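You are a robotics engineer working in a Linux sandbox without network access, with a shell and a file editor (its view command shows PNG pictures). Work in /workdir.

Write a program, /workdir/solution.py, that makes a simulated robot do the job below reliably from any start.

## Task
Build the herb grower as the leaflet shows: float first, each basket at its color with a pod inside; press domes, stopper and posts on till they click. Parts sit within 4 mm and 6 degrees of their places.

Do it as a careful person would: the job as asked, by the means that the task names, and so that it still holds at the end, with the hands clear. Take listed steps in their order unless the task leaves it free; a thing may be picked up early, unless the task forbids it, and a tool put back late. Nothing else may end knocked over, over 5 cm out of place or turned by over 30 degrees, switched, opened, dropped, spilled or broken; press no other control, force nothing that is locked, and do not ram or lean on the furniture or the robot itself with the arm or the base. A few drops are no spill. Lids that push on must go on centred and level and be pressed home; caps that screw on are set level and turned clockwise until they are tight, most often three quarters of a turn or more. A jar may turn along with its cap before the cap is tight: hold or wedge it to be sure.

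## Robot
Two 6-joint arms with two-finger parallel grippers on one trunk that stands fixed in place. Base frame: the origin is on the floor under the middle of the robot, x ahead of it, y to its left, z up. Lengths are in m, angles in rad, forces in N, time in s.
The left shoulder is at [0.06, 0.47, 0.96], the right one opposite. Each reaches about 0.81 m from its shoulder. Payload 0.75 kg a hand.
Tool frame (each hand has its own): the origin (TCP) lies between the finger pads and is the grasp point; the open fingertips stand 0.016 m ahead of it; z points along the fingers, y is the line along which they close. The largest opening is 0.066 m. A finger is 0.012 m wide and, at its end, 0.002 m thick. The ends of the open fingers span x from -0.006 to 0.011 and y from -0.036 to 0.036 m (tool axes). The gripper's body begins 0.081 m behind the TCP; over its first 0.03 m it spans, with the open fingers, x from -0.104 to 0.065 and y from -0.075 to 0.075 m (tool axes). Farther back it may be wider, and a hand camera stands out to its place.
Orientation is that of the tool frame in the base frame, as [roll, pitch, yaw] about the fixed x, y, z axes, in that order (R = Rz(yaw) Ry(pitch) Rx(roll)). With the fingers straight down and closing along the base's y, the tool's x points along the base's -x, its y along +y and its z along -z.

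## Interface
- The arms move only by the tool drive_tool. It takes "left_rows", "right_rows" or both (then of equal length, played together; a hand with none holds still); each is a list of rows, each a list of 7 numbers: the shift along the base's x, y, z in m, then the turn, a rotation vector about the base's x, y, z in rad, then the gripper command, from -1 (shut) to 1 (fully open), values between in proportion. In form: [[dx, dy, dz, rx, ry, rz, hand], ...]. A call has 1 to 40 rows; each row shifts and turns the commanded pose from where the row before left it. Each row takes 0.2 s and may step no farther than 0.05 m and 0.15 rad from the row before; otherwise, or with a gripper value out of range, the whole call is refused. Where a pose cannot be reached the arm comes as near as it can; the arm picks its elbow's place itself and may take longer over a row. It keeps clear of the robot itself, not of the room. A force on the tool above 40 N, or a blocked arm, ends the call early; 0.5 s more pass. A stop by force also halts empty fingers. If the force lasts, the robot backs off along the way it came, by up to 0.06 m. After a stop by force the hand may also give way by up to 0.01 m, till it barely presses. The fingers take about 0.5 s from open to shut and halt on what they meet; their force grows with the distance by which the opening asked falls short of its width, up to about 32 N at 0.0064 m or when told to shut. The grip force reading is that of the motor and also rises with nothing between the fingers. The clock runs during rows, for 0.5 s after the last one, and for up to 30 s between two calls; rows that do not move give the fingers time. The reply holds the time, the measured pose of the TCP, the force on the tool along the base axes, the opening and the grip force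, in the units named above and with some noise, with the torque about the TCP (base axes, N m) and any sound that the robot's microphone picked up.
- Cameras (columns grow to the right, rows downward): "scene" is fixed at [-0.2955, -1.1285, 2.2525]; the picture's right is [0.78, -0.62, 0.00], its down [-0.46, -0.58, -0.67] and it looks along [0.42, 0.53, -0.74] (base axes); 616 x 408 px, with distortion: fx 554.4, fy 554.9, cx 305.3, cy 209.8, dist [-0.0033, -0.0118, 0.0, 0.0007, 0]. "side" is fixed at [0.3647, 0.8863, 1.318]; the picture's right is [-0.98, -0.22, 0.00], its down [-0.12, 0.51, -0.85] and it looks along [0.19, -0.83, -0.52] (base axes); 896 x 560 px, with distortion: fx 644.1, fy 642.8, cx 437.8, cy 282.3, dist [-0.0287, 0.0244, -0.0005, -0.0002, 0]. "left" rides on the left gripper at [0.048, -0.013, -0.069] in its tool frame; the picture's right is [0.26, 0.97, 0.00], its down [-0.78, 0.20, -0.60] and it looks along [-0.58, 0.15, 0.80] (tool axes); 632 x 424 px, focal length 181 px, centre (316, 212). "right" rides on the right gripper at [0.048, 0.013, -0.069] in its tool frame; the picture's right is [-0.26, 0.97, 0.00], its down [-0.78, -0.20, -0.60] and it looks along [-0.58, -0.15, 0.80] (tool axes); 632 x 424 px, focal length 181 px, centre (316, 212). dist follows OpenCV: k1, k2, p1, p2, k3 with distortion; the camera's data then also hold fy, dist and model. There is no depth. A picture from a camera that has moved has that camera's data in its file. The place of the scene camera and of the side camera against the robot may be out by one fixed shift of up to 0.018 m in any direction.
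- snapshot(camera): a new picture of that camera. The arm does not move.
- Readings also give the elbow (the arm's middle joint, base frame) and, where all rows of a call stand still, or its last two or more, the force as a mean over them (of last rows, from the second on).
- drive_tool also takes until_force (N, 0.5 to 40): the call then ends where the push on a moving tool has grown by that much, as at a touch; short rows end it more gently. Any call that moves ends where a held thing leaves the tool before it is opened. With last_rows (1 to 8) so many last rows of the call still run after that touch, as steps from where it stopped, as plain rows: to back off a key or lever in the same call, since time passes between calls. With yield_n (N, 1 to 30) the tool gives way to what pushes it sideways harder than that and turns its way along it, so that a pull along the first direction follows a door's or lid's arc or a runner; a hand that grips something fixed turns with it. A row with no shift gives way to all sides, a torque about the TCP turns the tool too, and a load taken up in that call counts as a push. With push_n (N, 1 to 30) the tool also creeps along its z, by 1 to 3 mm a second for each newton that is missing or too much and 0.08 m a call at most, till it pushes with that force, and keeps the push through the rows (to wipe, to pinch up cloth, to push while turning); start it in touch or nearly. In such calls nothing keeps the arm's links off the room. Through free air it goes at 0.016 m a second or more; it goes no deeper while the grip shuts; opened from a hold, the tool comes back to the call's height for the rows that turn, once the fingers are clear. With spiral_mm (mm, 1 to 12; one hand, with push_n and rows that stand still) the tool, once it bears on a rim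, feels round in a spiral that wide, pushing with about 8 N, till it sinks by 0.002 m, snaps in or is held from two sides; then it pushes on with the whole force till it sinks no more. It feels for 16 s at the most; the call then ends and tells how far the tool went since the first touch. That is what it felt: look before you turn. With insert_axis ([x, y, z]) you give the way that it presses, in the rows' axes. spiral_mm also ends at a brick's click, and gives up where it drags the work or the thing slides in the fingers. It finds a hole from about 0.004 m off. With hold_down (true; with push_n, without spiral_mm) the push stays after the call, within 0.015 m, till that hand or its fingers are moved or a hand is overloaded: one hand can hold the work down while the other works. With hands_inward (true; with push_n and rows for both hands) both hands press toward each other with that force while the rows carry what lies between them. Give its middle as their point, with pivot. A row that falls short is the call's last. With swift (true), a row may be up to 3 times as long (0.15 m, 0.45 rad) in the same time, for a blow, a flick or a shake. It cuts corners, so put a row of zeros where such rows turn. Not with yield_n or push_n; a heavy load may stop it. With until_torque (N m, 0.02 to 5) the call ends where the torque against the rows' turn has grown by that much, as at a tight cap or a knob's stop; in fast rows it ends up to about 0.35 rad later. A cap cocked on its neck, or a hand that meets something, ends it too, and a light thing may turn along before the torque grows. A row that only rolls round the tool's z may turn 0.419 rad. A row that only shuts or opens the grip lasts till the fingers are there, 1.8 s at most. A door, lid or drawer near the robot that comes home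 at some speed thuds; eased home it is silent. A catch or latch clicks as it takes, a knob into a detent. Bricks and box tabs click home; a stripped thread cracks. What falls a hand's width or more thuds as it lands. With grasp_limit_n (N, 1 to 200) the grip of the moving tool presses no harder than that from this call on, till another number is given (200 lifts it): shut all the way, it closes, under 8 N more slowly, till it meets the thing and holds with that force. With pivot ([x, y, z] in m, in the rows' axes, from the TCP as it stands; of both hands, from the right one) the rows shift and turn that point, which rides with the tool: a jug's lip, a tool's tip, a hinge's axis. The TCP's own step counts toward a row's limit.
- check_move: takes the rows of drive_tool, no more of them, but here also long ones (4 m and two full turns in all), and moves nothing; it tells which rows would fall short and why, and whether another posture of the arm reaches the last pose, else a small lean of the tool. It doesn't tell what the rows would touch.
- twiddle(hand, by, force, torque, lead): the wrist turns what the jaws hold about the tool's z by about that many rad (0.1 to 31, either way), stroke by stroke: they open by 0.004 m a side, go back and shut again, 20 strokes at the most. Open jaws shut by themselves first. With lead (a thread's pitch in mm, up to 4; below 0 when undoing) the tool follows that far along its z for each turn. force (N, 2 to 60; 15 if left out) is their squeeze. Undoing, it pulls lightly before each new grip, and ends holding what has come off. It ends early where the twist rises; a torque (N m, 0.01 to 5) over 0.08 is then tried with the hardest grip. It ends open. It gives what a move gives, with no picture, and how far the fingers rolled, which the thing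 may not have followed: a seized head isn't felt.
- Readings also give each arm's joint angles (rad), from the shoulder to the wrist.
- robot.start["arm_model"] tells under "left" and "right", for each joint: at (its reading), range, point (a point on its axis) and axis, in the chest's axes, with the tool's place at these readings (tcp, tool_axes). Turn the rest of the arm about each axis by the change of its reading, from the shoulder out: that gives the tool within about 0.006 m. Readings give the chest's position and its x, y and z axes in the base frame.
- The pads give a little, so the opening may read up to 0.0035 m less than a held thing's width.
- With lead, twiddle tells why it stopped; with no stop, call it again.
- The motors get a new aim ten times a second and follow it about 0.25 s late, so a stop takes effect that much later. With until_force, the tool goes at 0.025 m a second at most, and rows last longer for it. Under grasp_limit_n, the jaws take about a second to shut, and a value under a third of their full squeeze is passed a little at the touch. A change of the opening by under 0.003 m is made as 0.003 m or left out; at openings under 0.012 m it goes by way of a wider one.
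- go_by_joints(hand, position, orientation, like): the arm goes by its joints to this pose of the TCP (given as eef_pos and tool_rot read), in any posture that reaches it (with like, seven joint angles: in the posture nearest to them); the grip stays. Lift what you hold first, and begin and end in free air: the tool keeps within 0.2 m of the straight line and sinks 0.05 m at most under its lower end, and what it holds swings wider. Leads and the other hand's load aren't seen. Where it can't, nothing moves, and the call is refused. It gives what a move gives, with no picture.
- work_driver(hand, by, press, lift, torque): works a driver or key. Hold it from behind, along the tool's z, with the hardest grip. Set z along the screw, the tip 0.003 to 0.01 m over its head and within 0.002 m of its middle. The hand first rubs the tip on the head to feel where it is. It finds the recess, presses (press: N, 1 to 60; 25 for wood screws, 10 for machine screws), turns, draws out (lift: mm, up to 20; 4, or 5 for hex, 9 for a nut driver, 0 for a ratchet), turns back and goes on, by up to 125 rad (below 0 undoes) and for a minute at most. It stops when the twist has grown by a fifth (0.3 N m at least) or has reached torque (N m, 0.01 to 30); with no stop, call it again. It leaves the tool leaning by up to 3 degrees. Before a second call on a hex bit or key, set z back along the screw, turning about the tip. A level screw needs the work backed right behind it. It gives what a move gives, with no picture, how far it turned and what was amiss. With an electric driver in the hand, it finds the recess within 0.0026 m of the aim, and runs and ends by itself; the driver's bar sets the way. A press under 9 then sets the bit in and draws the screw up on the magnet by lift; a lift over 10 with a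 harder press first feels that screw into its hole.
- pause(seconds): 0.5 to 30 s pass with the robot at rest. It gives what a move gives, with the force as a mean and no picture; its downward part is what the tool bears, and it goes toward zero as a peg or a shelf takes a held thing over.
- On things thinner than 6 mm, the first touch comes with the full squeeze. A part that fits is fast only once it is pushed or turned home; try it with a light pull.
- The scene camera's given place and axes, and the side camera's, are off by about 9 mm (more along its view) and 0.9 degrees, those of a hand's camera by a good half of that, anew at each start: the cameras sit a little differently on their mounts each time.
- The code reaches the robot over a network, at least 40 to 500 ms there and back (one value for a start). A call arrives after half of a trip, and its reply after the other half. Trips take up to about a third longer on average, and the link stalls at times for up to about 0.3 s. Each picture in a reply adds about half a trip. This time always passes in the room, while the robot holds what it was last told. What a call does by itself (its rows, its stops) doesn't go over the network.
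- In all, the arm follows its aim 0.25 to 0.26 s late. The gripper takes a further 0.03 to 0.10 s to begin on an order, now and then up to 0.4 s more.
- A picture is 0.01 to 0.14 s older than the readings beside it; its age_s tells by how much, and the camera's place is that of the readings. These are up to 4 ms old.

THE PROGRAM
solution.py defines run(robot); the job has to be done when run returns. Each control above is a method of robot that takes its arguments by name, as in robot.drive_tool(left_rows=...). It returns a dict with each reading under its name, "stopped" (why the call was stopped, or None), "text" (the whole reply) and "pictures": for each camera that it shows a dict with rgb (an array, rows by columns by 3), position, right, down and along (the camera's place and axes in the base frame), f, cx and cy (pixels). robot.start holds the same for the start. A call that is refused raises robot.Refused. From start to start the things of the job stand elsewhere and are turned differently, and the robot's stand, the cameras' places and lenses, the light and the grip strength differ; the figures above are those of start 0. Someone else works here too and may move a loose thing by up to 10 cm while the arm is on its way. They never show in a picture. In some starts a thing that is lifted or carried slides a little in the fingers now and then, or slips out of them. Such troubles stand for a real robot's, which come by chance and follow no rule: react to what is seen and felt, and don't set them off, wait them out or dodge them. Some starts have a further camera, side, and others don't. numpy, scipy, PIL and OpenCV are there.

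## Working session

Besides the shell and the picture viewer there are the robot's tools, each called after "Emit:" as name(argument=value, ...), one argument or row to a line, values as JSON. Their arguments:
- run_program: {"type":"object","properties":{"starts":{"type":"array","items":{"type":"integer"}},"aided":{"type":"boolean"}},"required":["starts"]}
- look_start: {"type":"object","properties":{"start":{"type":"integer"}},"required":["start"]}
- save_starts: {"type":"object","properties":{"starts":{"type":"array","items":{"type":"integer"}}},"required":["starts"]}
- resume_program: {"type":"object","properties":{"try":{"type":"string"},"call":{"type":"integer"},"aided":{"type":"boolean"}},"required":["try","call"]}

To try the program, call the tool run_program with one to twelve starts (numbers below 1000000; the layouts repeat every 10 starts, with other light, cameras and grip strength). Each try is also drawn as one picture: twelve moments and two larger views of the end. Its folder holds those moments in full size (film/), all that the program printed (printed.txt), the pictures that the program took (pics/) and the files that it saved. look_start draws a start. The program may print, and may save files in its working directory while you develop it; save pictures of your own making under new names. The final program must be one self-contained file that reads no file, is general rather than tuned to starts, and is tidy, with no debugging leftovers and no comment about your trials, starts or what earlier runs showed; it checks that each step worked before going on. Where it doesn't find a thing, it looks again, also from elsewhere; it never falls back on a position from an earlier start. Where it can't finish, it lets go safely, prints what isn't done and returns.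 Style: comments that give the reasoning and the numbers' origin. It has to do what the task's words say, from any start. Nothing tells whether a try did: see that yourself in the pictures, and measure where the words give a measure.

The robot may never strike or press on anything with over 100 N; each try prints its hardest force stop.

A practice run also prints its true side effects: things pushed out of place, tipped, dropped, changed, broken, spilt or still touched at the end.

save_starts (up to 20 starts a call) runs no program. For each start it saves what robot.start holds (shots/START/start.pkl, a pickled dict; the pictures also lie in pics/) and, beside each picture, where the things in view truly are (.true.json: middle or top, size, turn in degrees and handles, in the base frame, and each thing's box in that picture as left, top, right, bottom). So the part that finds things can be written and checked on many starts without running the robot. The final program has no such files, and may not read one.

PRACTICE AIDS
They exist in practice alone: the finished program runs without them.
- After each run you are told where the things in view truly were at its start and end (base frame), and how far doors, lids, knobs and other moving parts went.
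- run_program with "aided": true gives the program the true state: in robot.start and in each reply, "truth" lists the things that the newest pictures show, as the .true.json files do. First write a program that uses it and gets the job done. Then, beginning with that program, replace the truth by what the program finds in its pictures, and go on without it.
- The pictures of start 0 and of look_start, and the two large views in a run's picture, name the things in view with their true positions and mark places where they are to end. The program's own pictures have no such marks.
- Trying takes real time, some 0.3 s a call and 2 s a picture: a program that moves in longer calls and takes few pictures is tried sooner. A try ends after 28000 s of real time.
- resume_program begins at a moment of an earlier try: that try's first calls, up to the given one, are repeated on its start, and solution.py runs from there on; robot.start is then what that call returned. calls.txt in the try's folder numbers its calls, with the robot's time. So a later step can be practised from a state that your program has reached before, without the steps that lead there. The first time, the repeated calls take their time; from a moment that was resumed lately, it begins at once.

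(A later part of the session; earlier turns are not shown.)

Emit:
run_program(
  starts=[64,65,66,67,68,69,70,71,72,73,74,75],
  aided=true,
)

```text
start 64: the program ran to its end; ended at 2045 s after 943 calls; force stops 1, the hardest at 46 N; side effects: none; picture: runs/012_start64/film.png
truly, at the start (base frame, m): stoneware trough middle [0.538, 0.169, 0.773], turned -151.0 degrees; level float middle [0.591, -0.038, 0.79], turned -111.0 degrees; planting deck middle [0.571, 0.537, 0.761], turned 0.0 degrees; green seed basket middle [0.609, -0.247, 0.781], turned -90.0 degrees; peat pod middle [0.422, -0.195, 0.771], turned 45.0 degrees; purple seed basket middle [0.457, -0.247, 0.781], turned -90.0 degrees; peat pod middle [0.533, -0.177, 0.771], turned -90.0 degrees; yellow seed basket middle [0.78, -0.281, 0.757], turned -113.0 degrees; peat pod middle [0.585, -0.188, 0.771], turned -7.0 degrees; red seed basket middle [0.533, -0.247, 0.781], turned -90.0 degrees; peat pod middle [0.685, -0.177, 0.771], turned -90.0 degrees; lamp bar middle [0.571, 0.43, 0.768], turned 0.0 degrees; humidity dome middle [0.4, -0.114, 0.762], turned -161.0 degrees; humidity dome middle [0.553, -0.092, 0.764], turned 6.0 degrees; humidity dome middle [0.609, -0.11, 0.764], turned -90.0 degrees; humidity dome middle [0.685, -0.11, 0.764], turned -90.0 degrees
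truly, at the end (base frame, m): stoneware trough middle [0.537, 0.17, 0.773], turned -151.0 degrees; level float middle [0.458, 0.1, 0.79], turned -80.0 degrees; planting deck middle [0.537, 0.17, 0.807], turned -151.0 degrees; green seed basket middle [0.629, 0.211, 0.801], turned -27.0 degrees; peat pod middle [0.629, 0.21, 0.8], turned -137.0 degrees; purple seed basket middle [0.584, 0.186, 0.801], turned 157.0 degrees; peat pod middle [0.584, 0.186, 0.8], turned 139.0 degrees; yellow seed basket middle [0.538, 0.161, 0.801], turned -150.0 degrees; peat pod middle [0.539, 0.161, 0.8], turned 131.0 degrees; red seed basket middle [0.492, 0.136, 0.801], turned -47.0 degrees; peat pod middle [0.492, 0.135, 0.8], turned 163.0 degrees; lamp bar middle [0.536, 0.17, 0.938], turned -151.0 degrees; humidity dome middle [0.629, 0.211, 0.834], turned -96.0 degrees; humidity dome middle [0.584, 0.186, 0.834], turned -14.0 degrees; humidity dome middle [0.538, 0.161, 0.834], turned -141.0 degrees; humidity dome middle [0.492, 0.136, 0.834], turned -62.0 degrees

start 65: the program ran to its end; ended at 2218 s after 1066 calls; force stops 0; side effects: none; picture: runs/012_start65/film.png
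truly, at the start (base frame, m): stoneware trough middle [0.591, 0.194, 0.773], turned -157.0 degrees; level float middle [0.65, -0.059, 0.79], turned -90.0 degrees; planting deck middle [0.571, 0.537, 0.761], turned 0.0 degrees; green seed basket middle [0.613, -0.251, 0.781], turned -90.0 degrees; peat pod middle [0.488, -0.181, 0.771], turned 48.0 degrees; purple seed basket middle [0.461, -0.252, 0.781], turned -90.0 degrees; peat pod middle [0.537, -0.182, 0.771], turned -90.0 degrees; yellow seed basket middle [0.689, -0.251, 0.781], turned -90.0 degrees; peat pod middle [0.613, -0.181, 0.771], turned -90.0 degrees; red seed basket middle [0.537, -0.252, 0.781], turned -90.0 degrees; peat pod middle [0.689, -0.181, 0.771], turned -90.0 degrees; lamp bar middle [0.571, 0.43, 0.768], turned 0.0 degrees; humidity dome middle [0.427, -0.083, 0.764], turned -67.0 degrees; humidity dome middle [0.536, -0.115, 0.764], turned -90.0 degrees; humidity dome middle [0.612, -0.114, 0.764], turned -90.0 degrees; humidity dome middle [0.688, -0.114, 0.764], turned -90.0 degrees
truly, at the end (base frame, m): stoneware trough middle [0.521, 0.226, 0.773], turned -142.0 degrees; level float middle [0.454, 0.145, 0.79], turned -84.0 degrees; planting deck middle [0.521, 0.226, 0.807], turned -142.0 degrees; green seed basket middle [0.603, 0.282, 0.801], turned 39.0 degrees; peat pod middle [0.604, 0.282, 0.8], turned -163.0 degrees; purple seed basket middle [0.564, 0.249, 0.801], turned -152.0 degrees; peat pod middle [0.563, 0.249, 0.8], turned 120.0 degrees; yellow seed basket middle [0.522, 0.217, 0.801], turned -39.0 degrees; peat pod middle [0.523, 0.217, 0.8], turned -39.0 degrees; red seed basket middle [0.483, 0.185, 0.801], turned -32.0 degrees; peat pod middle [0.484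, 0.185, 0.8], turned -44.0 degrees; lamp bar middle [0.517, 0.226, 0.938], turned -142.0 degrees; humidity dome middle [0.603, 0.282, 0.834], turned 119.0 degrees; humidity dome middle [0.564, 0.249, 0.834], turned 1.0 degrees; humidity dome middle [0.522, 0.217, 0.834], turned -136.0 degrees; humidity dome middle [0.483, 0.185, 0.834], turned 70.0 degrees
solution.py:1799: RuntimeWarning: invalid value encountered in arccos
  say('down', gap(arm.tool, target) * 1000, 'tilt', np.degrees(np.arccos(-target[2, 2])))  #dev

start 66: the program ran to its end; ended at 2885 s after 1216 calls; force stops 0; side effects: none; picture: runs/012_start66/film.png
truly, at the start (base frame, m): stoneware trough middle [0.551, 0.208, 0.773], turned -132.0 degrees; level float middle [0.558, -0.005, 0.79], turned 153.0 degrees; planting deck middle [0.52, 0.589, 0.761], turned 4.0 degrees; green seed basket middle [0.563, -0.203, 0.781], turned -89.0 degrees; peat pod middle [0.383, -0.147, 0.771], turned 168.0 degrees; purple seed basket middle [0.411, -0.205, 0.781], turned -89.0 degrees; peat pod middle [0.486, -0.134, 0.771], turned -89.0 degrees; yellow seed basket middle [0.639, -0.202, 0.781], turned -89.0 degrees; peat pod middle [0.562, -0.133, 0.771], turned -89.0 degrees; red seed basket middle [0.487, -0.204, 0.781], turned -89.0 degrees; peat pod middle [0.638, -0.132, 0.771], turned -89.0 degrees; lamp bar middle [0.528, 0.482, 0.768], turned 4.0 degrees; humidity dome middle [0.38, -0.08, 0.764], turned -129.0 degrees; humidity dome middle [0.485, -0.067, 0.764], turned -89.0 degrees; humidity dome middle [0.561, -0.066, 0.764], turned -89.0 degrees; humidity dome middle [0.653, -0.034, 0.764], turned 32.0 degrees
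truly, at the end (base frame, m): stoneware trough middle [0.55, 0.21, 0.773], turned -131.0 degrees; level float middle [0.5, 0.117, 0.79], turned -158.0 degrees; planting deck middle [0.55, 0.209, 0.807], turned -131.0 degrees; green seed basket middle [0.622, 0.279, 0.801], turned -173.0 degrees; peat pod middle [0.622, 0.278, 0.8], turned 22.0 degrees; purple seed basket middle [0.589, 0.24, 0.801], turned 6.0 degrees; peat pod middle [0.589, 0.24, 0.8], turned 95.0 degrees; yellow seed basket middle [0.554, 0.199, 0.801], turned -27.0 degrees; peat pod middle [0.553, 0.2, 0.8], turned 165.0 degrees; red seed basket middle [0.52, 0.16, 0.801], turned -26.0 degrees; peat pod middle [0.521, 0.161, 0.8], turned -148.0 degrees; lamp bar middle [0.551, 0.208, 0.938], turned -130.0 degrees; humidity dome middle [0.622, 0.279, 0.834], turned 139.0 degrees; humidity dome middle [0.589, 0.24, 0.834], turned -83.0 degrees; humidity dome middle [0.554, 0.199, 0.834], turned -47.0 degrees; humidity dome middle [0.52, 0.16, 0.834], turned 80.0 degrees
solution.py:1799: RuntimeWarning: invalid value encountered in arccos
  say('down', gap(arm.tool, target) * 1000, 'tilt', np.degrees(np.arccos(-target[2, 2])))  #dev

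start 67: the program ran to its end; ended at 2138 s after 987 calls; force stops 0; side effects: none; picture: runs/012_start67/film.png
truly, at the start (base frame, m): stoneware trough middle [0.502, 0.202, 0.773], turned -26.0 degrees; level float middle [0.562, 0.067, 0.753], turned 27.0 degrees; planting deck middle [0.522, 0.588, 0.761], turned 1.0 degrees; green seed basket middle [0.559, -0.202, 0.781], turned -90.0 degrees; peat pod middle [0.409, -0.056, 0.771], turned 96.0 degrees; purple seed basket middle [0.407, -0.201, 0.781], turned -90.0 degrees; peat pod middle [0.457, -0.122, 0.771], turned 44.0 degrees; yellow seed basket middle [0.727, -0.263, 0.757], turned -116.0 degrees; peat pod middle [0.511, -0.125, 0.771], turned -130.0 degrees; red seed basket middle [0.483, -0.202, 0.781], turned -90.0 degrees; peat pod middle [0.668, -0.141, 0.771], turned -116.0 degrees; lamp bar middle [0.525, 0.481, 0.768], turned 1.0 degrees; humidity dome middle [0.349, -0.073, 0.762], turned -15.0 degrees; humidity dome middle [0.484, -0.065, 0.764], turned -90.0 degrees; humidity dome middle [0.56, -0.065, 0.764], turned -90.0 degrees; humidity dome middle [0.661, -0.036, 0.764], turned -170.0 degrees
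truly, at the end (base frame, m): stoneware trough middle [0.502, 0.202, 0.773], turned -26.0 degrees; level float middle [0.604, 0.178, 0.79], turned -75.0 degrees; planting deck middle [0.501, 0.201, 0.807], turned -26.0 degrees; green seed basket middle [0.415, 0.25, 0.801], turned 79.0 degrees; peat pod middle [0.462, 0.228, 0.8], turned -15.0 degrees; purple seed basket middle [0.461, 0.228, 0.801], turned 76.0 degrees; peat pod middle [0.415, 0.25, 0.8], turned -129.0 degrees; yellow seed basket middle [0.509, 0.206, 0.801], turned 135.0 degrees; peat pod middle [0.508, 0.207, 0.8], turned 43.0 degrees; red seed basket middle [0.556, 0.184, 0.801], turned -179.0 degrees; peat pod middle [0.555, 0.184, 0.8], turned -124.0 degrees; lamp bar middle [0.501, 0.201, 0.938], turned -26.0 degrees; humidity dome middle [0.415, 0.25, 0.834], turned -85.0 degrees; humidity dome middle [0.461, 0.228, 0.834], turned 63.0 degrees; humidity dome middle [0.509, 0.206, 0.834], turned 61.0 degrees; humidity dome middle [0.556, 0.184, 0.834], turned 128.0 degrees

start 68: the program ran to its end; ended at 1996 s after 858 calls; force stops 0; side effects: none; picture: runs/012_start68/film.png
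truly, at the start (base frame, m): stoneware trough middle [0.55, 0.199, 0.773], turned -175.0 degrees; level float middle [0.564, 0.014, 0.79], turned -10.0 degrees; planting deck middle [0.521, 0.587, 0.761], turned 0.0 degrees; green seed basket middle [0.559, -0.197, 0.781], turned -90.0 degrees; peat pod middle [0.407, -0.127, 0.771], turned -90.0 degrees; purple seed basket middle [0.407, -0.197, 0.781], turned -90.0 degrees; peat pod middle [0.516, -0.128, 0.771], turned -79.0 degrees; yellow seed basket middle [0.685, -0.279, 0.758], turned 5.0 degrees; peat pod middle [0.559, -0.127, 0.771], turned -90.0 degrees; red seed basket middle [0.483, -0.197, 0.781], turned -90.0 degrees; peat pod middle [0.626, -0.154, 0.771], turned 151.0 degrees; lamp bar middle [0.521, 0.48, 0.768], turned 0.0 degrees; humidity dome middle [0.393, -0.064, 0.764], turned 32.0 degrees; humidity dome middle [0.483, -0.06, 0.764], turned -90.0 degrees; humidity dome middle [0.559, -0.06, 0.764], turned -90.0 degrees; humidity dome middle [0.634, -0.08, 0.764], turned 18.0 degrees
truly, at the end (base frame, m): stoneware trough middle [0.549, 0.199, 0.773], turned -175.0 degrees; level float middle [0.449, 0.167, 0.79], turned 11.0 degrees; planting deck middle [0.549, 0.199, 0.807], turned -175.0 degrees; green seed basket middle [0.65, 0.199, 0.801], turned -116.0 degrees; peat pod middle [0.649, 0.199, 0.8], turned -69.0 degrees; purple seed basket middle [0.599, 0.194, 0.801], turned -73.0 degrees; peat pod middle [0.6, 0.194, 0.8], turned 156.0 degrees; yellow seed basket middle [0.547, 0.19, 0.801], turned 57.0 degrees; peat pod middle [0.546, 0.191, 0.8], turned -33.0 degrees; red seed basket middle [0.495, 0.185, 0.801], turned -72.0 degrees; peat pod middle [0.496, 0.186,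 0.8], turned 162.0 degrees; lamp bar middle [0.549, 0.199, 0.938], turned -174.0 degrees; humidity dome middle [0.65, 0.199, 0.834], turned -10.0 degrees; humidity dome middle [0.599, 0.194, 0.834], turned -87.0 degrees; humidity dome middle [0.547, 0.19, 0.834], turned 129.0 degrees; humidity dome middle [0.495, 0.185, 0.834], turned 19.0 degrees

start 69: the program ran to its end; ended at 2125 s after 896 calls; force stops 0; side effects: none; picture: runs/012_start69/film.png
truly, at the start (base frame, m): stoneware trough middle [0.489, 0.088, 0.773], turned 44.0 degrees; level float middle [0.581, -0.145, 0.79], turned -80.0 degrees; planting deck middle [0.571, 0.437, 0.761], turned 0.0 degrees; green seed basket middle [0.602, -0.354, 0.781], turned -91.0 degrees; peat pod middle [0.451, -0.281, 0.771], turned -91.0 degrees; purple seed basket middle [0.45, -0.351, 0.781], turned -91.0 degrees; peat pod middle [0.527, -0.283, 0.771], turned -91.0 degrees; yellow seed basket middle [0.756, -0.324, 0.758], turned 139.0 degrees; peat pod middle [0.603, -0.284, 0.771], turned -91.0 degrees; red seed basket middle [0.526, -0.353, 0.781], turned -91.0 degrees; peat pod middle [0.714, -0.305, 0.771], turned 128.0 degrees; lamp bar middle [0.571, 0.33, 0.768], turned 0.0 degrees; humidity dome middle [0.468, -0.226, 0.764], turned 161.0 degrees; humidity dome middle [0.529, -0.216, 0.764], turned -91.0 degrees; humidity dome middle [0.605, -0.217, 0.764], turned -91.0 degrees; humidity dome middle [0.681, -0.219, 0.764], turned -91.0 degrees
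truly, at the end (base frame, m): stoneware trough middle [0.48, 0.107, 0.773], turned 30.0 degrees; level float middle [0.557, 0.178, 0.79], turned -68.0 degrees; planting deck middle [0.479, 0.106, 0.807], turned 31.0 degrees; green seed basket middle [0.389, 0.064, 0.801], turned -43.0 degrees; peat pod middle [0.389, 0.064, 0.8], turned -13.0 degrees; purple seed basket middle [0.435, 0.088, 0.801], turned -98.0 degrees; peat pod middle [0.435, 0.088, 0.8], turned -104.0 degrees; yellow seed basket middle [0.479, 0.115, 0.801], turned 149.0 degrees; peat pod middle [0.478, 0.116, 0.8], turned -56.0 degrees; red seed basket middle [0.523, 0.141, 0.801], turned -18.0 degrees; peat pod middle [0.524, 0.141, 0.8], turned -108.0 degrees; lamp bar middle [0.479, 0.106, 0.938], turned 30.0 degrees; humidity dome middle [0.389, 0.064, 0.834], turned -125.0 degrees; humidity dome middle [0.435, 0.088, 0.834], turned 147.0 degrees; humidity dome middle [0.479, 0.115, 0.834], turned 0.0 degrees; humidity dome middle [0.523, 0.141, 0.834], turned 25.0 degrees

start 70: the program ran to its end; ended at 2760 s after 1096 calls; force stops 5, the hardest at 42 N; side effects: none; picture: runs/012_start70/film.png
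truly, at the start (base frame, m): stoneware trough middle [0.559, 0.074, 0.773], turned 27.0 degrees; level float middle [0.561, -0.13, 0.79], turned -98.0 degrees; planting deck middle [0.571, 0.437, 0.761], turned 0.0 degrees; green seed basket middle [0.665, -0.387, 0.769], turned -19.0 degrees; peat pod middle [0.457, -0.257, 0.771], turned -90.0 degrees; purple seed basket middle [0.457, -0.327, 0.781], turned -90.0 degrees; peat pod middle [0.533, -0.257, 0.771], turned -90.0 degrees; yellow seed basket middle [0.769, -0.345, 0.758], turned -129.0 degrees; peat pod middle [0.581, -0.26, 0.771], turned 80.0 degrees; red seed basket middle [0.533, -0.327, 0.781], turned -90.0 degrees; peat pod middle [0.685, -0.257, 0.771], turned -90.0 degrees; lamp bar middle [0.571, 0.33, 0.768], turned 0.0 degrees; humidity dome middle [0.457, -0.19, 0.764], turned -90.0 degrees; humidity dome middle [0.533, -0.19, 0.764], turned -90.0 degrees; humidity dome middle [0.609, -0.19, 0.764], turned -90.0 degrees; humidity dome middle [0.719, -0.176, 0.764], turned 108.0 degrees
truly, at the end (base frame, m): stoneware trough middle [0.497, 0.133, 0.773], turned 26.0 degrees; level float middle [0.58, 0.197, 0.79], turned -4.0 degrees; planting deck middle [0.497, 0.132, 0.807], turned 26.0 degrees; green seed basket middle [0.403, 0.095, 0.801], turned -152.0 degrees; peat pod middle [0.403, 0.094, 0.8], turned 127.0 degrees; purple seed basket middle [0.426, 0.125, 0.829], turned 81.0 degrees; peat pod middle [0.425, 0.125, 0.827], turned 95.0 degrees; yellow seed basket middle [0.498, 0.141, 0.801], turned -174.0 degrees; peat pod middle [0.497, 0.141, 0.8], turned 108.0 degrees; red seed basket middle [0.544, 0.164, 0.801], turned -78.0 degrees; peat pod middle [0.543, 0.164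, 0.8], turned -50.0 degrees; lamp bar middle [0.498, 0.133, 0.938], turned 26.0 degrees; humidity dome middle [0.403, 0.095, 0.834], turned -63.0 degrees; humidity dome middle [0.46, 0.115, 0.832], turned 73.0 degrees; humidity dome middle [0.498, 0.141, 0.834], turned -127.0 degrees; humidity dome middle [0.544, 0.164, 0.834], turned -124.0 degrees
The dome on the purple basket sits in its place, but no click was heard.

start 71: the program ran to its end; ended at 1844 s after 891 calls; force stops 0; side effects: none; picture: runs/012_start71/film.png
truly, at the start (base frame, m): stoneware trough middle [0.497, 0.064, 0.773], turned -37.0 degrees; level float middle [0.62, -0.147, 0.79], turned 109.0 degrees; planting deck middle [0.571, 0.437, 0.761], turned 0.0 degrees; green seed basket middle [0.609, -0.347, 0.781], turned -90.0 degrees; peat pod middle [0.412, -0.271, 0.771], turned -2.0 degrees; purple seed basket middle [0.457, -0.347, 0.781], turned -90.0 degrees; peat pod middle [0.496, -0.291, 0.771], turned -178.0 degrees; yellow seed basket middle [0.685, -0.347, 0.781], turned -90.0 degrees; peat pod middle [0.609, -0.277, 0.771], turned -90.0 degrees; red seed basket middle [0.533, -0.347, 0.781], turned -90.0 degrees; peat pod middle [0.724, -0.28, 0.771], turned 167.0 degrees; lamp bar middle [0.571, 0.33, 0.768], turned 0.0 degrees; humidity dome middle [0.457, -0.21, 0.764], turned -90.0 degrees; humidity dome middle [0.533, -0.21, 0.764], turned -90.0 degrees; humidity dome middle [0.609, -0.21, 0.764], turned -90.0 degrees; humidity dome middle [0.685, -0.21, 0.764], turned -90.0 degrees
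truly, at the end (base frame, m): stoneware trough middle [0.425, 0.096, 0.773], turned -89.0 degrees; level float middle [0.449, -0.007, 0.79], turned 115.0 degrees; planting deck middle [0.425, 0.096, 0.807], turned -89.0 degrees; green seed basket middle [0.431, 0.196, 0.801], turned 10.0 degrees; peat pod middle [0.432, 0.196, 0.8], turned 139.0 degrees; purple seed basket middle [0.433, 0.144, 0.801], turned 13.0 degrees; peat pod middle [0.433, 0.144, 0.8], turned -64.0 degrees; yellow seed basket middle [0.433, 0.093, 0.801], turned -16.0 degrees; peat pod middle [0.433, 0.094, 0.8], turned -42.0 degrees; red seed basket middle [0.435, 0.041, 0.801], turned 79.0 degrees; peat pod middle [0.435, 0.041, 0.8], turned 179.0 degrees; lamp bar middle [0.423, 0.097, 0.938], turned -88.0 degrees; humidity dome middle [0.431, 0.196, 0.834], turned 172.0 degrees; humidity dome middle [0.433, 0.144, 0.834], turned 61.0 degrees; humidity dome middle [0.433, 0.093, 0.834], turned -45.0 degrees; humidity dome middle [0.435, 0.041, 0.834], turned -75.0 degrees

start 72: the program ran to its end; ended at 2439 s after 1027 calls; force stops 0; side effects: grower basket1 on the floor; grower pod1 on the floor; picture: runs/012_start72/film.png
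truly, at the start (base frame, m): stoneware trough middle [0.572, 0.001, 0.773], turned -133.0 degrees; level float middle [0.649, -0.194, 0.79], turned 100.0 degrees; planting deck middle [0.623, 0.39, 0.761], turned 1.0 degrees; green seed basket middle [0.659, -0.397, 0.781], turned -90.0 degrees; peat pod middle [0.535, -0.359, 0.772], turned -82.0 degrees; purple seed basket middle [0.419, -0.379, 0.754], turned 96.0 degrees; peat pod middle [0.583, -0.327, 0.771], turned -90.0 degrees; yellow seed basket middle [0.735, -0.397, 0.781], turned -90.0 degrees; peat pod middle [0.627, -0.319, 0.771], turned -7.0 degrees; red seed basket middle [0.583, -0.397, 0.781], turned -90.0 degrees; peat pod middle [0.761, -0.341, 0.771], turned 155.0 degrees; lamp bar middle [0.625, 0.283, 0.768], turned 1.0 degrees; humidity dome middle [0.501, -0.282, 0.764], turned 17.0 degrees; humidity dome middle [0.583, -0.26, 0.764], turned -90.0 degrees; humidity dome middle [0.659, -0.26, 0.764], turned -90.0 degrees; humidity dome middle [0.736, -0.283, 0.764], turned -160.0 degrees
truly, at the end (base frame, m): stoneware trough middle [0.47, 0.034, 0.773], turned -110.0 degrees; level float middle [0.456, -0.071, 0.79], turned 178.0 degrees; planting deck middle [0.47, 0.034, 0.807], turned -110.0 degrees; green seed basket middle [0.512, 0.124, 0.801], turned -6.0 degrees; peat pod middle [0.512, 0.123, 0.8], turned 34.0 degrees; purple seed basket middle [-0.247, 0.854, 0.018], turned -176.0 degrees; peat pod middle [0.12, 0.23, 0.023], turned -138.0 degrees; yellow seed basket middle [0.476, 0.027, 0.801], turned -22.0 degrees; peat pod middle [0.627, -0.319, 0.771], turned -7.0 degrees; red seed basket middle [0.458, -0.021, 0.801], turned -50.0 degrees; peat pod middle [0.761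, -0.341, 0.771], turned 155.0 degrees; lamp bar middle [0.626, 0.283, 0.768], turned 1.0 degrees; humidity dome middle [0.501, -0.282, 0.764], turned 17.0 degrees; humidity dome middle [0.583, -0.26, 0.764], turned -90.0 degrees; humidity dome middle [0.659, -0.26, 0.764], turned -90.0 degrees; humidity dome middle [0.736, -0.283, 0.764], turned -160.0 degrees
Stopped because the fingers did not close well on the pod. Not done: pod in the purple basket, pod in the yellow basket, pod in the red basket, dome on the green basket, dome on the purple basket, dome on the yellow basket, dome on the red basket, stopper, post, post, lamp bar.

start 73: the program ran to its end; ended at 2516 s after 1054 calls; force stops 3, the hardest at 44 N; side effects: none; picture: runs/012_start73/film.png
truly, at the start (base frame, m): stoneware trough middle [0.491, 0.167, 0.773], turned -140.0 degrees; level float middle [0.612, -0.056, 0.79], turned -86.0 degrees; planting deck middle [0.521, 0.537, 0.761], turned 0.0 degrees; green seed basket middle [0.587, -0.251, 0.781], turned -86.0 degrees; peat pod middle [0.386, -0.19, 0.771], turned 175.0 degrees; purple seed basket middle [0.436, -0.261, 0.781], turned -86.0 degrees; peat pod middle [0.452, -0.134, 0.771], turned -7.0 degrees; yellow seed basket middle [0.663, -0.245, 0.781], turned -86.0 degrees; peat pod middle [0.582, -0.181, 0.771], turned -86.0 degrees; red seed basket middle [0.512, -0.256, 0.781], turned -86.0 degrees; peat pod middle [0.658, -0.175, 0.771], turned -86.0 degrees; lamp bar middle [0.521, 0.43, 0.768], turned 0.0 degrees; humidity dome middle [0.38, -0.122, 0.764], turned -41.0 degrees; humidity dome middle [0.502, -0.119, 0.764], turned -86.0 degrees; humidity dome middle [0.559, -0.093, 0.764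], turned 167.0 degrees; humidity dome middle [0.653, -0.108, 0.764], turned -86.0 degrees
truly, at the end (base frame, m): stoneware trough middle [0.489, 0.169, 0.773], turned -139.0 degrees; level float middle [0.426, 0.086, 0.79], turned -75.0 degrees; planting deck middle [0.49, 0.169, 0.807], turned -140.0 degrees; green seed basket middle [0.572, 0.227, 0.801], turned 38.0 degrees; peat pod middle [0.571, 0.228, 0.8], turned 8.0 degrees; purple seed basket middle [0.533, 0.194, 0.801], turned 85.0 degrees; peat pod middle [0.534, 0.194, 0.8], turned 37.0 degrees; yellow seed basket middle [0.492, 0.161, 0.801], turned -70.0 degrees; peat pod middle [0.492, 0.161, 0.8], turned 78.0 degrees; red seed basket middle [0.453, 0.127, 0.801], turned -40.0 degrees; peat pod middle [0.453, 0.126, 0.8], turned 34.0 degrees; lamp bar middle [0.489, 0.168, 0.938], turned -139.0 degrees; humidity dome middle [0.572, 0.227, 0.834], turned -79.0 degrees; humidity dome middle [0.533, 0.194, 0.834], turned -2.0 degrees; humidity dome middle [0.492, 0.161, 0.834], turned -165.0 degrees; humidity dome middle [0.453, 0.128, 0.835], turned -40.0 degrees
The dome on the red basket sits in its place, but no click was heard.

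start 74: the program ran to its end; ended at 1053 s after 469 calls; force stops 0; side effects: none; picture: runs/012_start74/film.png
truly, at the start (base frame, m): stoneware trough middle [0.538, 0.169, 0.773], turned -151.0 degrees; level float middle [0.591, -0.038, 0.79], turned -111.0 degrees; planting deck middle [0.571, 0.537, 0.761], turned 0.0 degrees; green seed basket middle [0.609, -0.247, 0.781], turned -90.0 degrees; peat pod middle [0.422, -0.195, 0.771], turned 45.0 degrees; purple seed basket middle [0.457, -0.247, 0.781], turned -90.0 degrees; peat pod middle [0.533, -0.177, 0.771], turned -90.0 degrees; yellow seed basket middle [0.78, -0.282, 0.757], turned -113.0 degrees; peat pod middle [0.585, -0.188, 0.771], turned -7.0 degrees; red seed basket middle [0.533, -0.247, 0.781], turned -90.0 degrees; peat pod middle [0.685, -0.177, 0.771], turned -90.0 degrees; lamp bar middle [0.571, 0.43, 0.768], turned 0.0 degrees; humidity dome middle [0.4, -0.114, 0.762], turned -161.0 degrees; humidity dome middle [0.553, -0.092, 0.764], turned 6.0 degrees; humidity dome middle [0.609, -0.11, 0.764], turned -90.0 degrees; humidity dome middle [0.685, -0.11, 0.764], turned -90.0 degrees
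truly, at the end (base frame, m): stoneware trough middle [0.515, 0.204, 0.773], turned -135.0 degrees; level float middle [0.459, 0.115, 0.79], turned -125.0 degrees; planting deck middle [0.515, 0.204, 0.807], turned -135.0 degrees; green seed basket middle [0.592, 0.269, 0.801], turned 127.0 degrees; peat pod middle [0.422, -0.195, 0.771], turned 45.0 degrees; purple seed basket middle [0.555, 0.232, 0.801], turned -83.0 degrees; peat pod middle [0.533, -0.177, 0.771], turned -90.0 degrees; yellow seed basket middle [0.791, -0.281, 0.757], turned -142.0 degrees; peat pod middle [0.585, -0.188, 0.771], turned -7.0 degrees; red seed basket middle [0.482, 0.157, 0.801], turned 88.0 degrees; peat pod middle [0.685, -0.177, 0.771], turned -90.0 degrees; lamp bar middle [0.571, 0.43, 0.768], turned 0.0 degrees; humidity dome middle [0.4, -0.114, 0.762], turned -161.0 degrees; humidity dome middle [0.553, -0.092, 0.764], turned 6.0 degrees; humidity dome middle [0.609, -0.11, 0.764], turned -90.0 degrees; humidity dome middle [0.685, -0.11, 0.764], turned -90.0 degrees
solution.py:1799: RuntimeWarning: invalid value encountered in arccos
  say('down', gap(arm.tool, target) * 1000, 'tilt', np.degrees(np.arccos(-target[2, 2])))  #dev
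Stopped because no hand can get at the yellow basket. Not done: yellow basket, pod in the green basket, pod in the purple basket, pod in the yellow basket, pod in the red basket, dome on the green basket, dome on the purple basket, dome on the yellow basket, dome on the red basket, stopper, post, post, lamp bar.

start 75: the program ran to its end; ended at 2129 s after 974 calls; force stops 0; side effects: none; picture: runs/012_start75/film.png
truly, at the start (base frame, m): stoneware trough middle [0.591, 0.194, 0.773], turned -157.0 degrees; level float middle [0.65, -0.06, 0.79], turned -90.0 degrees; planting deck middle [0.571, 0.537, 0.761], turned 0.0 degrees; green seed basket middle [0.613, -0.252, 0.781], turned -90.0 degrees; peat pod middle [0.488, -0.181, 0.771], turned 48.0 degrees; purple seed basket middle [0.461, -0.252, 0.781], turned -90.0 degrees; peat pod middle [0.537, -0.182, 0.771], turned -90.0 degrees; yellow seed basket middle [0.689, -0.252, 0.781], turned -90.0 degrees; peat pod middle [0.613, -0.182, 0.771], turned -90.0 degrees; red seed basket middle [0.537, -0.252, 0.781], turned -90.0 degrees; peat pod middle [0.689, -0.182, 0.771], turned -90.0 degrees; lamp bar middle [0.571, 0.43, 0.768], turned 0.0 degrees; humidity dome middle [0.427, -0.083, 0.764], turned -67.0 degrees; humidity dome middle [0.536, -0.115, 0.764], turned -90.0 degrees; humidity dome middle [0.612, -0.115, 0.764], turned -90.0 degrees; humidity dome middle [0.688, -0.115, 0.764], turned -90.0 degrees
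truly, at the end (base frame, m): stoneware trough middle [0.521, 0.225, 0.773], turned -141.0 degrees; level float middle [0.456, 0.142, 0.79], turned -50.0 degrees; planting deck middle [0.521, 0.225, 0.807], turned -141.0 degrees; green seed basket middle [0.605, 0.281, 0.801], turned 38.0 degrees; peat pod middle [0.605, 0.28, 0.8], turned -170.0 degrees; purple seed basket middle [0.564, 0.248, 0.801], turned 83.0 degrees; peat pod middle [0.564, 0.249, 0.8], turned 106.0 degrees; yellow seed basket middle [0.524, 0.215, 0.801], turned -36.0 degrees; peat pod middle [0.524, 0.214, 0.8], turned -47.0 degrees; red seed basket middle [0.484, 0.183, 0.801], turned -38.0 degrees; peat pod middle [0.484, 0.184, 0.8], turned 179.0 degrees; lamp bar middle [0.519, 0.224, 0.938], turned -140.0 degrees; humidity dome middle [0.605, 0.281, 0.834], turned 146.0 degrees; humidity dome middle [0.564, 0.248, 0.834], turned 5.0 degrees; humidity dome middle [0.524, 0.215, 0.834], turned -29.0 degrees; humidity dome middle [0.484, 0.183, 0.834], turned -60.0 degrees
```

```bash
cd /workdir && cp -r src dev/src_012 && for s in 64 65 66 67 68 69 70 71 72 73 74 75; do echo "== $s: $(grep "TROUBLE\|=====\|! .*\(stop\|thud\)" runs/012_start$s/out.txt | awk '/=====/{h=$0; sub(/.*===== /,"",h); next} {if(h!="")printf "\n  [%s] ",h; h=""; s=$0; sub(/TROUBLE the /,"",s); sub(/ +! [0-9]+ /," !",s); printf "%s; ", substr(s,1,48)}')"; done
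```

```text
== 64: 
  [pod in the green basket] 934 fingers did not close well on the pod; 
  [dome on the red basket] 1796 !stopped in row 4 (left hand): the force on; 
== 65: 
  [dome on the green basket] 1286 dome is not where it was; 
  [dome on the yellow basket] 1646 dome does not click; 
  [dome on the red basket] 1844 dome does not click; 
== 66: 
  [purple basket] 401 purple basket is not where it was; 427 fingers did not close well on the purple bas; 456 fingers did not close well on the purple bas; 484 fingers did not close well on the purple bas; 
  [dome on the green basket] 1546 dome is not where it was; 
  [dome on the red basket] 2069 dome does not click; 
  [post] 2514 post is not where it was; 2526 post is not where it was; 2568 fingers did not close well on the post; 2619 fingers did not close well on the post; 2670 fingers did not close well on the post; 2677 post does not click; 2745 fingers did not close well on the post; 2753 post does not click; 
== 67: 
  [float] 215 fingers did not close well on the float; 
== 68: 
  [post] 1870 fingers did not close well on the post; 1881 post is not where it was; 
== 69: 
  [dome on the purple basket] 1486 dome is not where it was; 
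== 70: 
  [dome on the green basket] 1656 !stopped in row 4 (left hand): the force on; 1660 dome does not click; 
  [dome on the purple basket] 1912 dome does not click; 1955 !stopped in row 7 (left hand): the force on; 1985 dome is not where it was; 2007 fingers did not close well on the dome; 2079 !stopped in row 3 (left hand): the force on; 2083 dome does not click; 2107 !stopped in row 3 (left hand): the force on; 2111 dome does not click; 2141 !stopped in row 3 (left hand): the force on; 
== 71: 
  [dome on the green basket] 1189 dome does not click; 
  [post] 1681 fingers did not close well on the post; 
== 72: 
  [deck] 375 deck does not go in; 
  [red basket] 505 red basket is not where it was; 518 red basket is not where it was; 530 red basket is not where it was; 542 red basket is not where it was; 
  [yellow basket] 777 yellow basket is not where it was; 
  [pod in the green basket] 1036 fingers did not close well on the pod; 1072 fingers did not close well on the pod; 
  [pod in the purple basket] 1199 !heard: thud, thud; 1313 pod is nowhere to be seen; 1453 pod is nowhere to be seen; 1622 pod is nowhere to be seen; 1657 pod is not where it was; 1793 pod is nowhere to be seen; 1933 pod is nowhere to be seen; 2078 pod is nowhere to be seen; 2223 pod is nowhere to be seen; 2367 pod is nowhere to be seen; 2432 fingers did not close well on the pod; 
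== 73: 
  [float] 199 fingers did not close well on the float; 
  [deck] 408 deck does not go in; 
  [dome on the red basket] 2076 !stopped in row 2 (left hand): the force on; 2079 dome does not click; 2108 !stopped in row 3 (left hand): the force on; 2111 dome does not click; 2138 !stopped in row 3 (left hand): the force on; 
== 74: 
  [float] 234 trough is not where it was; 
  [deck] 380 deck does not go in; 
  [red basket] 685 !stopped in row 39 (right hand): the held th; 685 right arm was stopped on its way (stopped in; 713 !stopped in row 5 (right hand): the held thi; 724 red basket has slipped out; 
  [yellow basket] 985 !stopped in row 4 (right hand): the held thi; 989 fingers did not close well on the yellow bas; 995 TROUBLE no hand can get at the yellow basket; 1002 TROUBLE no hand can get at the yellow baske; 1009 TROUBLE no hand can get at the yellow baske; 1016 TROUBLE no hand can get at the yellow baske; 1022 TROUBLE no hand can get at the yellow baske; 1028 TROUBLE no hand can get at the yellow baske; 1035 TROUBLE no hand can get at the yellow baske; 1041 TROUBLE no hand can get at the yellow baske; 1047 TROUBLE no hand can get at the yellow baske; 
== 75: 
  [dome on the green basket] 1279 dome is not where it was; 
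  [dome on the purple basket] 1413 dome is not where it was; 
  [dome on the yellow basket] 1551 dome is not where it was; 1564 dome is not where it was; 
```

```bash
cd /workdir && python dev/tr.py 012_start72 1105 1215 pod purple '' | cut -c1-190
```

```text
1108 down [ 0.9  0.4 -0.2  1.6  0.4 -5.2] tilt 50.0   TRUE [ 72. -87. -38.] tilt 0 at [567. -10. 763.]
1110 shut pod 23.9 24.5 8.3 [ 1.6  0.6  0.5 -2.6 -6.5  1.1]   TRUE [ 71. -87. -37.] tilt 1 at [566. -10. 764.]
1112 in hand pod 0 0.92 0.76 first 0.92 0.76 [-0.4 -0.4 -0.7] [ 0.9  0.4 -1. ] w 23.9   TRUE [ 73. -88.  20.] tilt 2 at [568. -11. 821.]
1112   [137] held   TRUE [ 73. -88.  20.] tilt 2 at [568. -11. 821.]
1112 picked pod askew False False -0.6 0.92   TRUE [ 73. -88.  20.] tilt 2 at [568. -11. 821.]
1112 place pod right True 6.1   TRUE [ 73. -88.  20.] tilt 2 at [568. -11. 821.]
1117 in hand pod 0 0.92 0.79 first 0.92 0.79 [-0.5 -0.4 -0.8] [ 0.9  0.3 -1. ] w 23.9   TRUE [19. 45. 75.] tilt 1 at [514. 122. 876.]
1117   [138] held   TRUE [19. 45. 75.] tilt 1 at [514. 122. 876.]
1117 confirm deck hidden   TRUE [19. 45. 75.] tilt 1 at [514. 122. 876.]
1117 confirm green basket 0.71 0.72 [-1.4  1.2 -0.1] [ 0.6  3.1 -0.7]   TRUE [19. 45. 75.] tilt 1 at [514. 122. 876.]
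1117   [138] line up   TRUE [19. 45. 75.] tilt 1 at [514. 122. 876.]
1120 above (0, 0) [-0.3  0.6 39.3  4.3  0.6  1.8] tilt 50.44   TRUE [15. 47. 59.] tilt 1 at [510. 124. 860.]
1122 lower 27.0 27.44 [-0.  -1.  27.4  5.6 -1.   1.4] [1.1, 2.4, 4.9]   TRUE [15. 46. 47.] tilt 1 at [510. 123. 848.]
1124 lower 0 1.86 [-0.3  0.2  1.8  3.9 -3.1 -3.6] [-12.0, -17.7, 4.1]   TRUE [15. 47. 21.] tilt 1 at [510. 124. 822.]
1124 short 1.86 [-0.3  0.2  1.8  3.9 -3.1 -3.6]   TRUE [15. 47. 21.] tilt 1 at [510. 124. 822.]
1136 confirm deck 0.96 1 [-1.2  1.  -0.1] [ 0. -0. -0.]   TRUE [17. 46. -1.] tilt 0 at [512. 123. 800.]
1136 confirm pod 0.87 0.29 [ 1.9 -0.9  1.4] [ 1.  -0.3  0.1]   TRUE [17. 46. -1.] tilt 0 at [512. 123. 800.]
1136   [140] measure   TRUE [17. 46. -1.] tilt 0 at [512. 123. 800.]
1136   [140] measure   TRUE [17. 46. -1.] tilt 0 at [512. 123. 800.]
1136 seated? pod [ 3.1 -2.   1.4] 1.09 [-0.5 -0.1]   TRUE [17. 46. -1.] tilt 0 at [512. 123. 800.]
1136 ===== pod in the purple basket   TRUE [17. 46. -1.] tilt 0 at [512. 123. 800.]
1148 locate pod 0.9 0.71 lean 0.83 [ 586.4 -323.3  773.9] [ 0.6  0.9 -0.3]   TRUE [17. 46. -1.] tilt 0 at [512. 123. 800.]
1148   [142] inspect   TRUE [17. 46. -1.] tilt 0 at [512. 123. 800.]
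1148   [142] inspect   TRUE [17. 46. -1.] tilt 0 at [512. 123. 800.]
1148 confirm pod 0.88 0.74 [0.2 0.4 0.1] [ 0.   0.  -0.6]   TRUE [17. 46. -1.] tilt 0 at [512. 123. 800.]
1148 confirm dome 0.68 1 [ 0.3 -0.6  0.8] [ 0.   0.  -0.6]   TRUE [17. 46. -1.] tilt 0 at [512. 123. 800.]
1148 confirm dome 0.53 1 [-1.4 -0.1  0.1] [-0.8 -0.6  0. ]   TRUE [17. 46. -1.] tilt 0 at [512. 123. 800.]
1148 confirm dome 0.51 1 [0.4 1.4 1.4] [0.  0.  0.1]   TRUE [17. 46. -1.] tilt 0 at [512. 123. 800.]
1148 pick pod right 4.06   TRUE [17. 46. -1.] tilt 0 at [512. 123. 800.]
1158 confirm pod 0.84 0.68 [-0.3 -0.2  0.1] [ 0.   0.  -0.2]   TRUE [17. 46. -1.] tilt 0 at [512. 123. 800.]
1158   [143] hover   TRUE [17. 46. -1.] tilt 0 at [512. 123. 800.]
1162 down [ 1.9  0.6  0.2  2.5 -3.5  4.1] tilt 35.0   TRUE [17. 46. -1.] tilt 0 at [512. 123. 800.]
1163 down [ 0.9  0.7  0.7  4.3 -0.2 -0.5] tilt 35.0   TRUE [17. 46. -1.] tilt 0 at [512. 123. 800.]
1166 shut pod 23.9 24.5 7.5 [0.5 0.7 0.3 5.5 6.  1.3]   TRUE [17. 46. -1.] tilt 0 at [512. 123. 800.]
1168 in hand pod 0 0.9 0.72 first 0.9 0.72 [-0.8 -0.  -0.9] [-1.   0.6  0.8] w 23.9   TRUE [17. 46. -1.] tilt 0 at [512. 123. 800.]
1168   [144] held   TRUE [17. 46. -1.] tilt 0 at [512. 123. 800.]
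1168 picked pod askew False False -0.6 0.9   TRUE [17. 46. -1.] tilt 0 at [512. 123. 800.]
1168 place pod right True 3.58   TRUE [17. 46. -1.] tilt 0 at [512. 123. 800.]
1176 in hand pod 0 0.87 0.74 first 0.87 0.74 [-0.6  0.1 -0.5] [-0.8  0.2  0.6] w 23.9   TRUE [17. 46. -1.] tilt 0 at [512. 123. 800.]
1176   [145] held   TRUE [17. 46. -1.] tilt 0 at [512. 123. 800.]
1176 confirm deck 0.93 1 [ 0.  0. -0.] [-0.   0.  -0.1]   TRUE [17. 46. -1.] tilt 0 at [512. 123. 800.]
1176 confirm purple basket 0.92 0.86 [-0.   0.2 -0. ] [-0. -0. -2.]   TRUE [17. 46. -1.] tilt 0 at [512. 123. 800.]
1176   [145] line up   TRUE [17. 46. -1.] tilt 0 at [512. 123. 800.]
1179 above (0, 0) [ 0.4 -0.1 40.4 -3.5  1.3  0.7] tilt 35.63   TRUE [17. 46. -1.] tilt 0 at [512. 123. 800.]
1180 lower 27.0 28.18 [-0.8 -0.1 28.2  1.   6.9  1.7] [1.5, 2.1, 4.4]   TRUE [-1.  0. 47.] tilt 1 at [494.  77. 848.]
1183 lower 0 -0.08 [ 0.5  1.  -0.1 10.4 -0.4 -5.9] [7.2, 9.6, 5.0]   TRUE [ 1.  1. 19.] tilt 1 at [495.  78. 820.]
1183 short -0.08 [ 0.5  1.  -0.1 10.4 -0.4 -5.9]   TRUE [ 1.  1. 19.] tilt 1 at [495.  78. 820.]
1199    ! 533 heard: thud, thud   TRUE [ 351. -589.  -14.] tilt 176 at [132. 215.  30.]
1199 confirm deck 0.94 1 [ 0.4  0.2 -0.3] [0. 0. 0.]   TRUE [ 351. -589.  -14.] tilt 176 at [132. 215.  30.]
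1199 confirm pod 0.54 0.0 [-0.7  0.1 -3.4] [-0.4  0.2 -0.1]   TRUE [ 351. -589.  -14.] tilt 176 at [132. 215.  30.]
1199   [147] measure   TRUE [ 351. -589.  -14.] tilt 176 at [132. 215.  30.]
1199   [147] measure   TRUE [ 351. -589.  -14.] tilt 176 at [132. 215.  30.]
1206 confirm deck 0.96 1 [-0.2 -0.5  0.7] [-0.  0.  0.]   TRUE [ 367. -624.    5.] tilt 180 at [120. 230.  23.]
1206   weak pod 0.47 0.17 [528.1  24.6 751.4]   TRUE [ 367. -624.    5.] tilt 180 at [120. 230.  23.]
1206   weak pod 0.49 0.15 [446.9  97.6 836.3]   TRUE [ 367. -624.    5.] tilt 180 at [120. 230.  23.]
1206   weak pod 0.49 0.15 [446.9  97.6 836.3]   TRUE [ 367. -624.    5.] tilt 180 at [120. 230.  23.]
1206   weak pod 0.57 0.04 [495.9  77.4 797. ]   TRUE [ 367. -624.    5.] tilt 180 at [120. 230.  23.]
1206   weak pod 0.52 0.11 [450.2 106.  834.7]   TRUE [ 367. -624.    5.] tilt 180 at [120. 230.  23.]
1206   weak pod 0.52 0.11 [450.2 106.  834.7]   TRUE [ 367. -624.    5.] tilt 180 at [120. 230.  23.]
1206   weak pod 0.43 0.1 [447.6  96.4 824.6]   TRUE [ 367. -624.    5.] tilt 180 at [120. 230.  23.]
1206   weak pod 0.42 0.09 [448.4  82.3 828.4]   TRUE [ 367. -624.    5.] tilt 180 at [120. 230.  23.]
1206   weak pod 0.37 0.09 [447.8  91.7 823.5]   TRUE [ 367. -624.    5.] tilt 180 at [120. 230.  23.]
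1206   weak pod 0.36 0.08 [451.9  87.2 827. ]   TRUE [ 367. -624.    5.] tilt 180 at [120. 230.  23.]
1206   weak pod 0.44 0.02 [447.   72.1 821.3]   TRUE [ 367. -624.    5.] tilt 180 at [120. 230.  23.]
1206   weak pod 0.33 0.06 [447.6  77.7 824.1]   TRUE [ 367. -624.    5.] tilt 180 at [120. 230.  23.]
1206   weak pod 0.35 0.02 [447.3  89.8 823. ]   TRUE [ 367. -624.    5.] tilt 180 at [120. 230.  23.]
1206   weak pod 0.32 0.02 [446.5  96.2 820.5]   TRUE [ 367. -624.    5.] tilt 180 at [120. 230.  23.]
1206   [149] inspect   TRUE [ 367. -624.    5.] tilt 180 at [120. 230.  23.]
1206   [149] inspect   TRUE [ 367. -624.    5.] tilt 180 at [120. 230.  23.]
```

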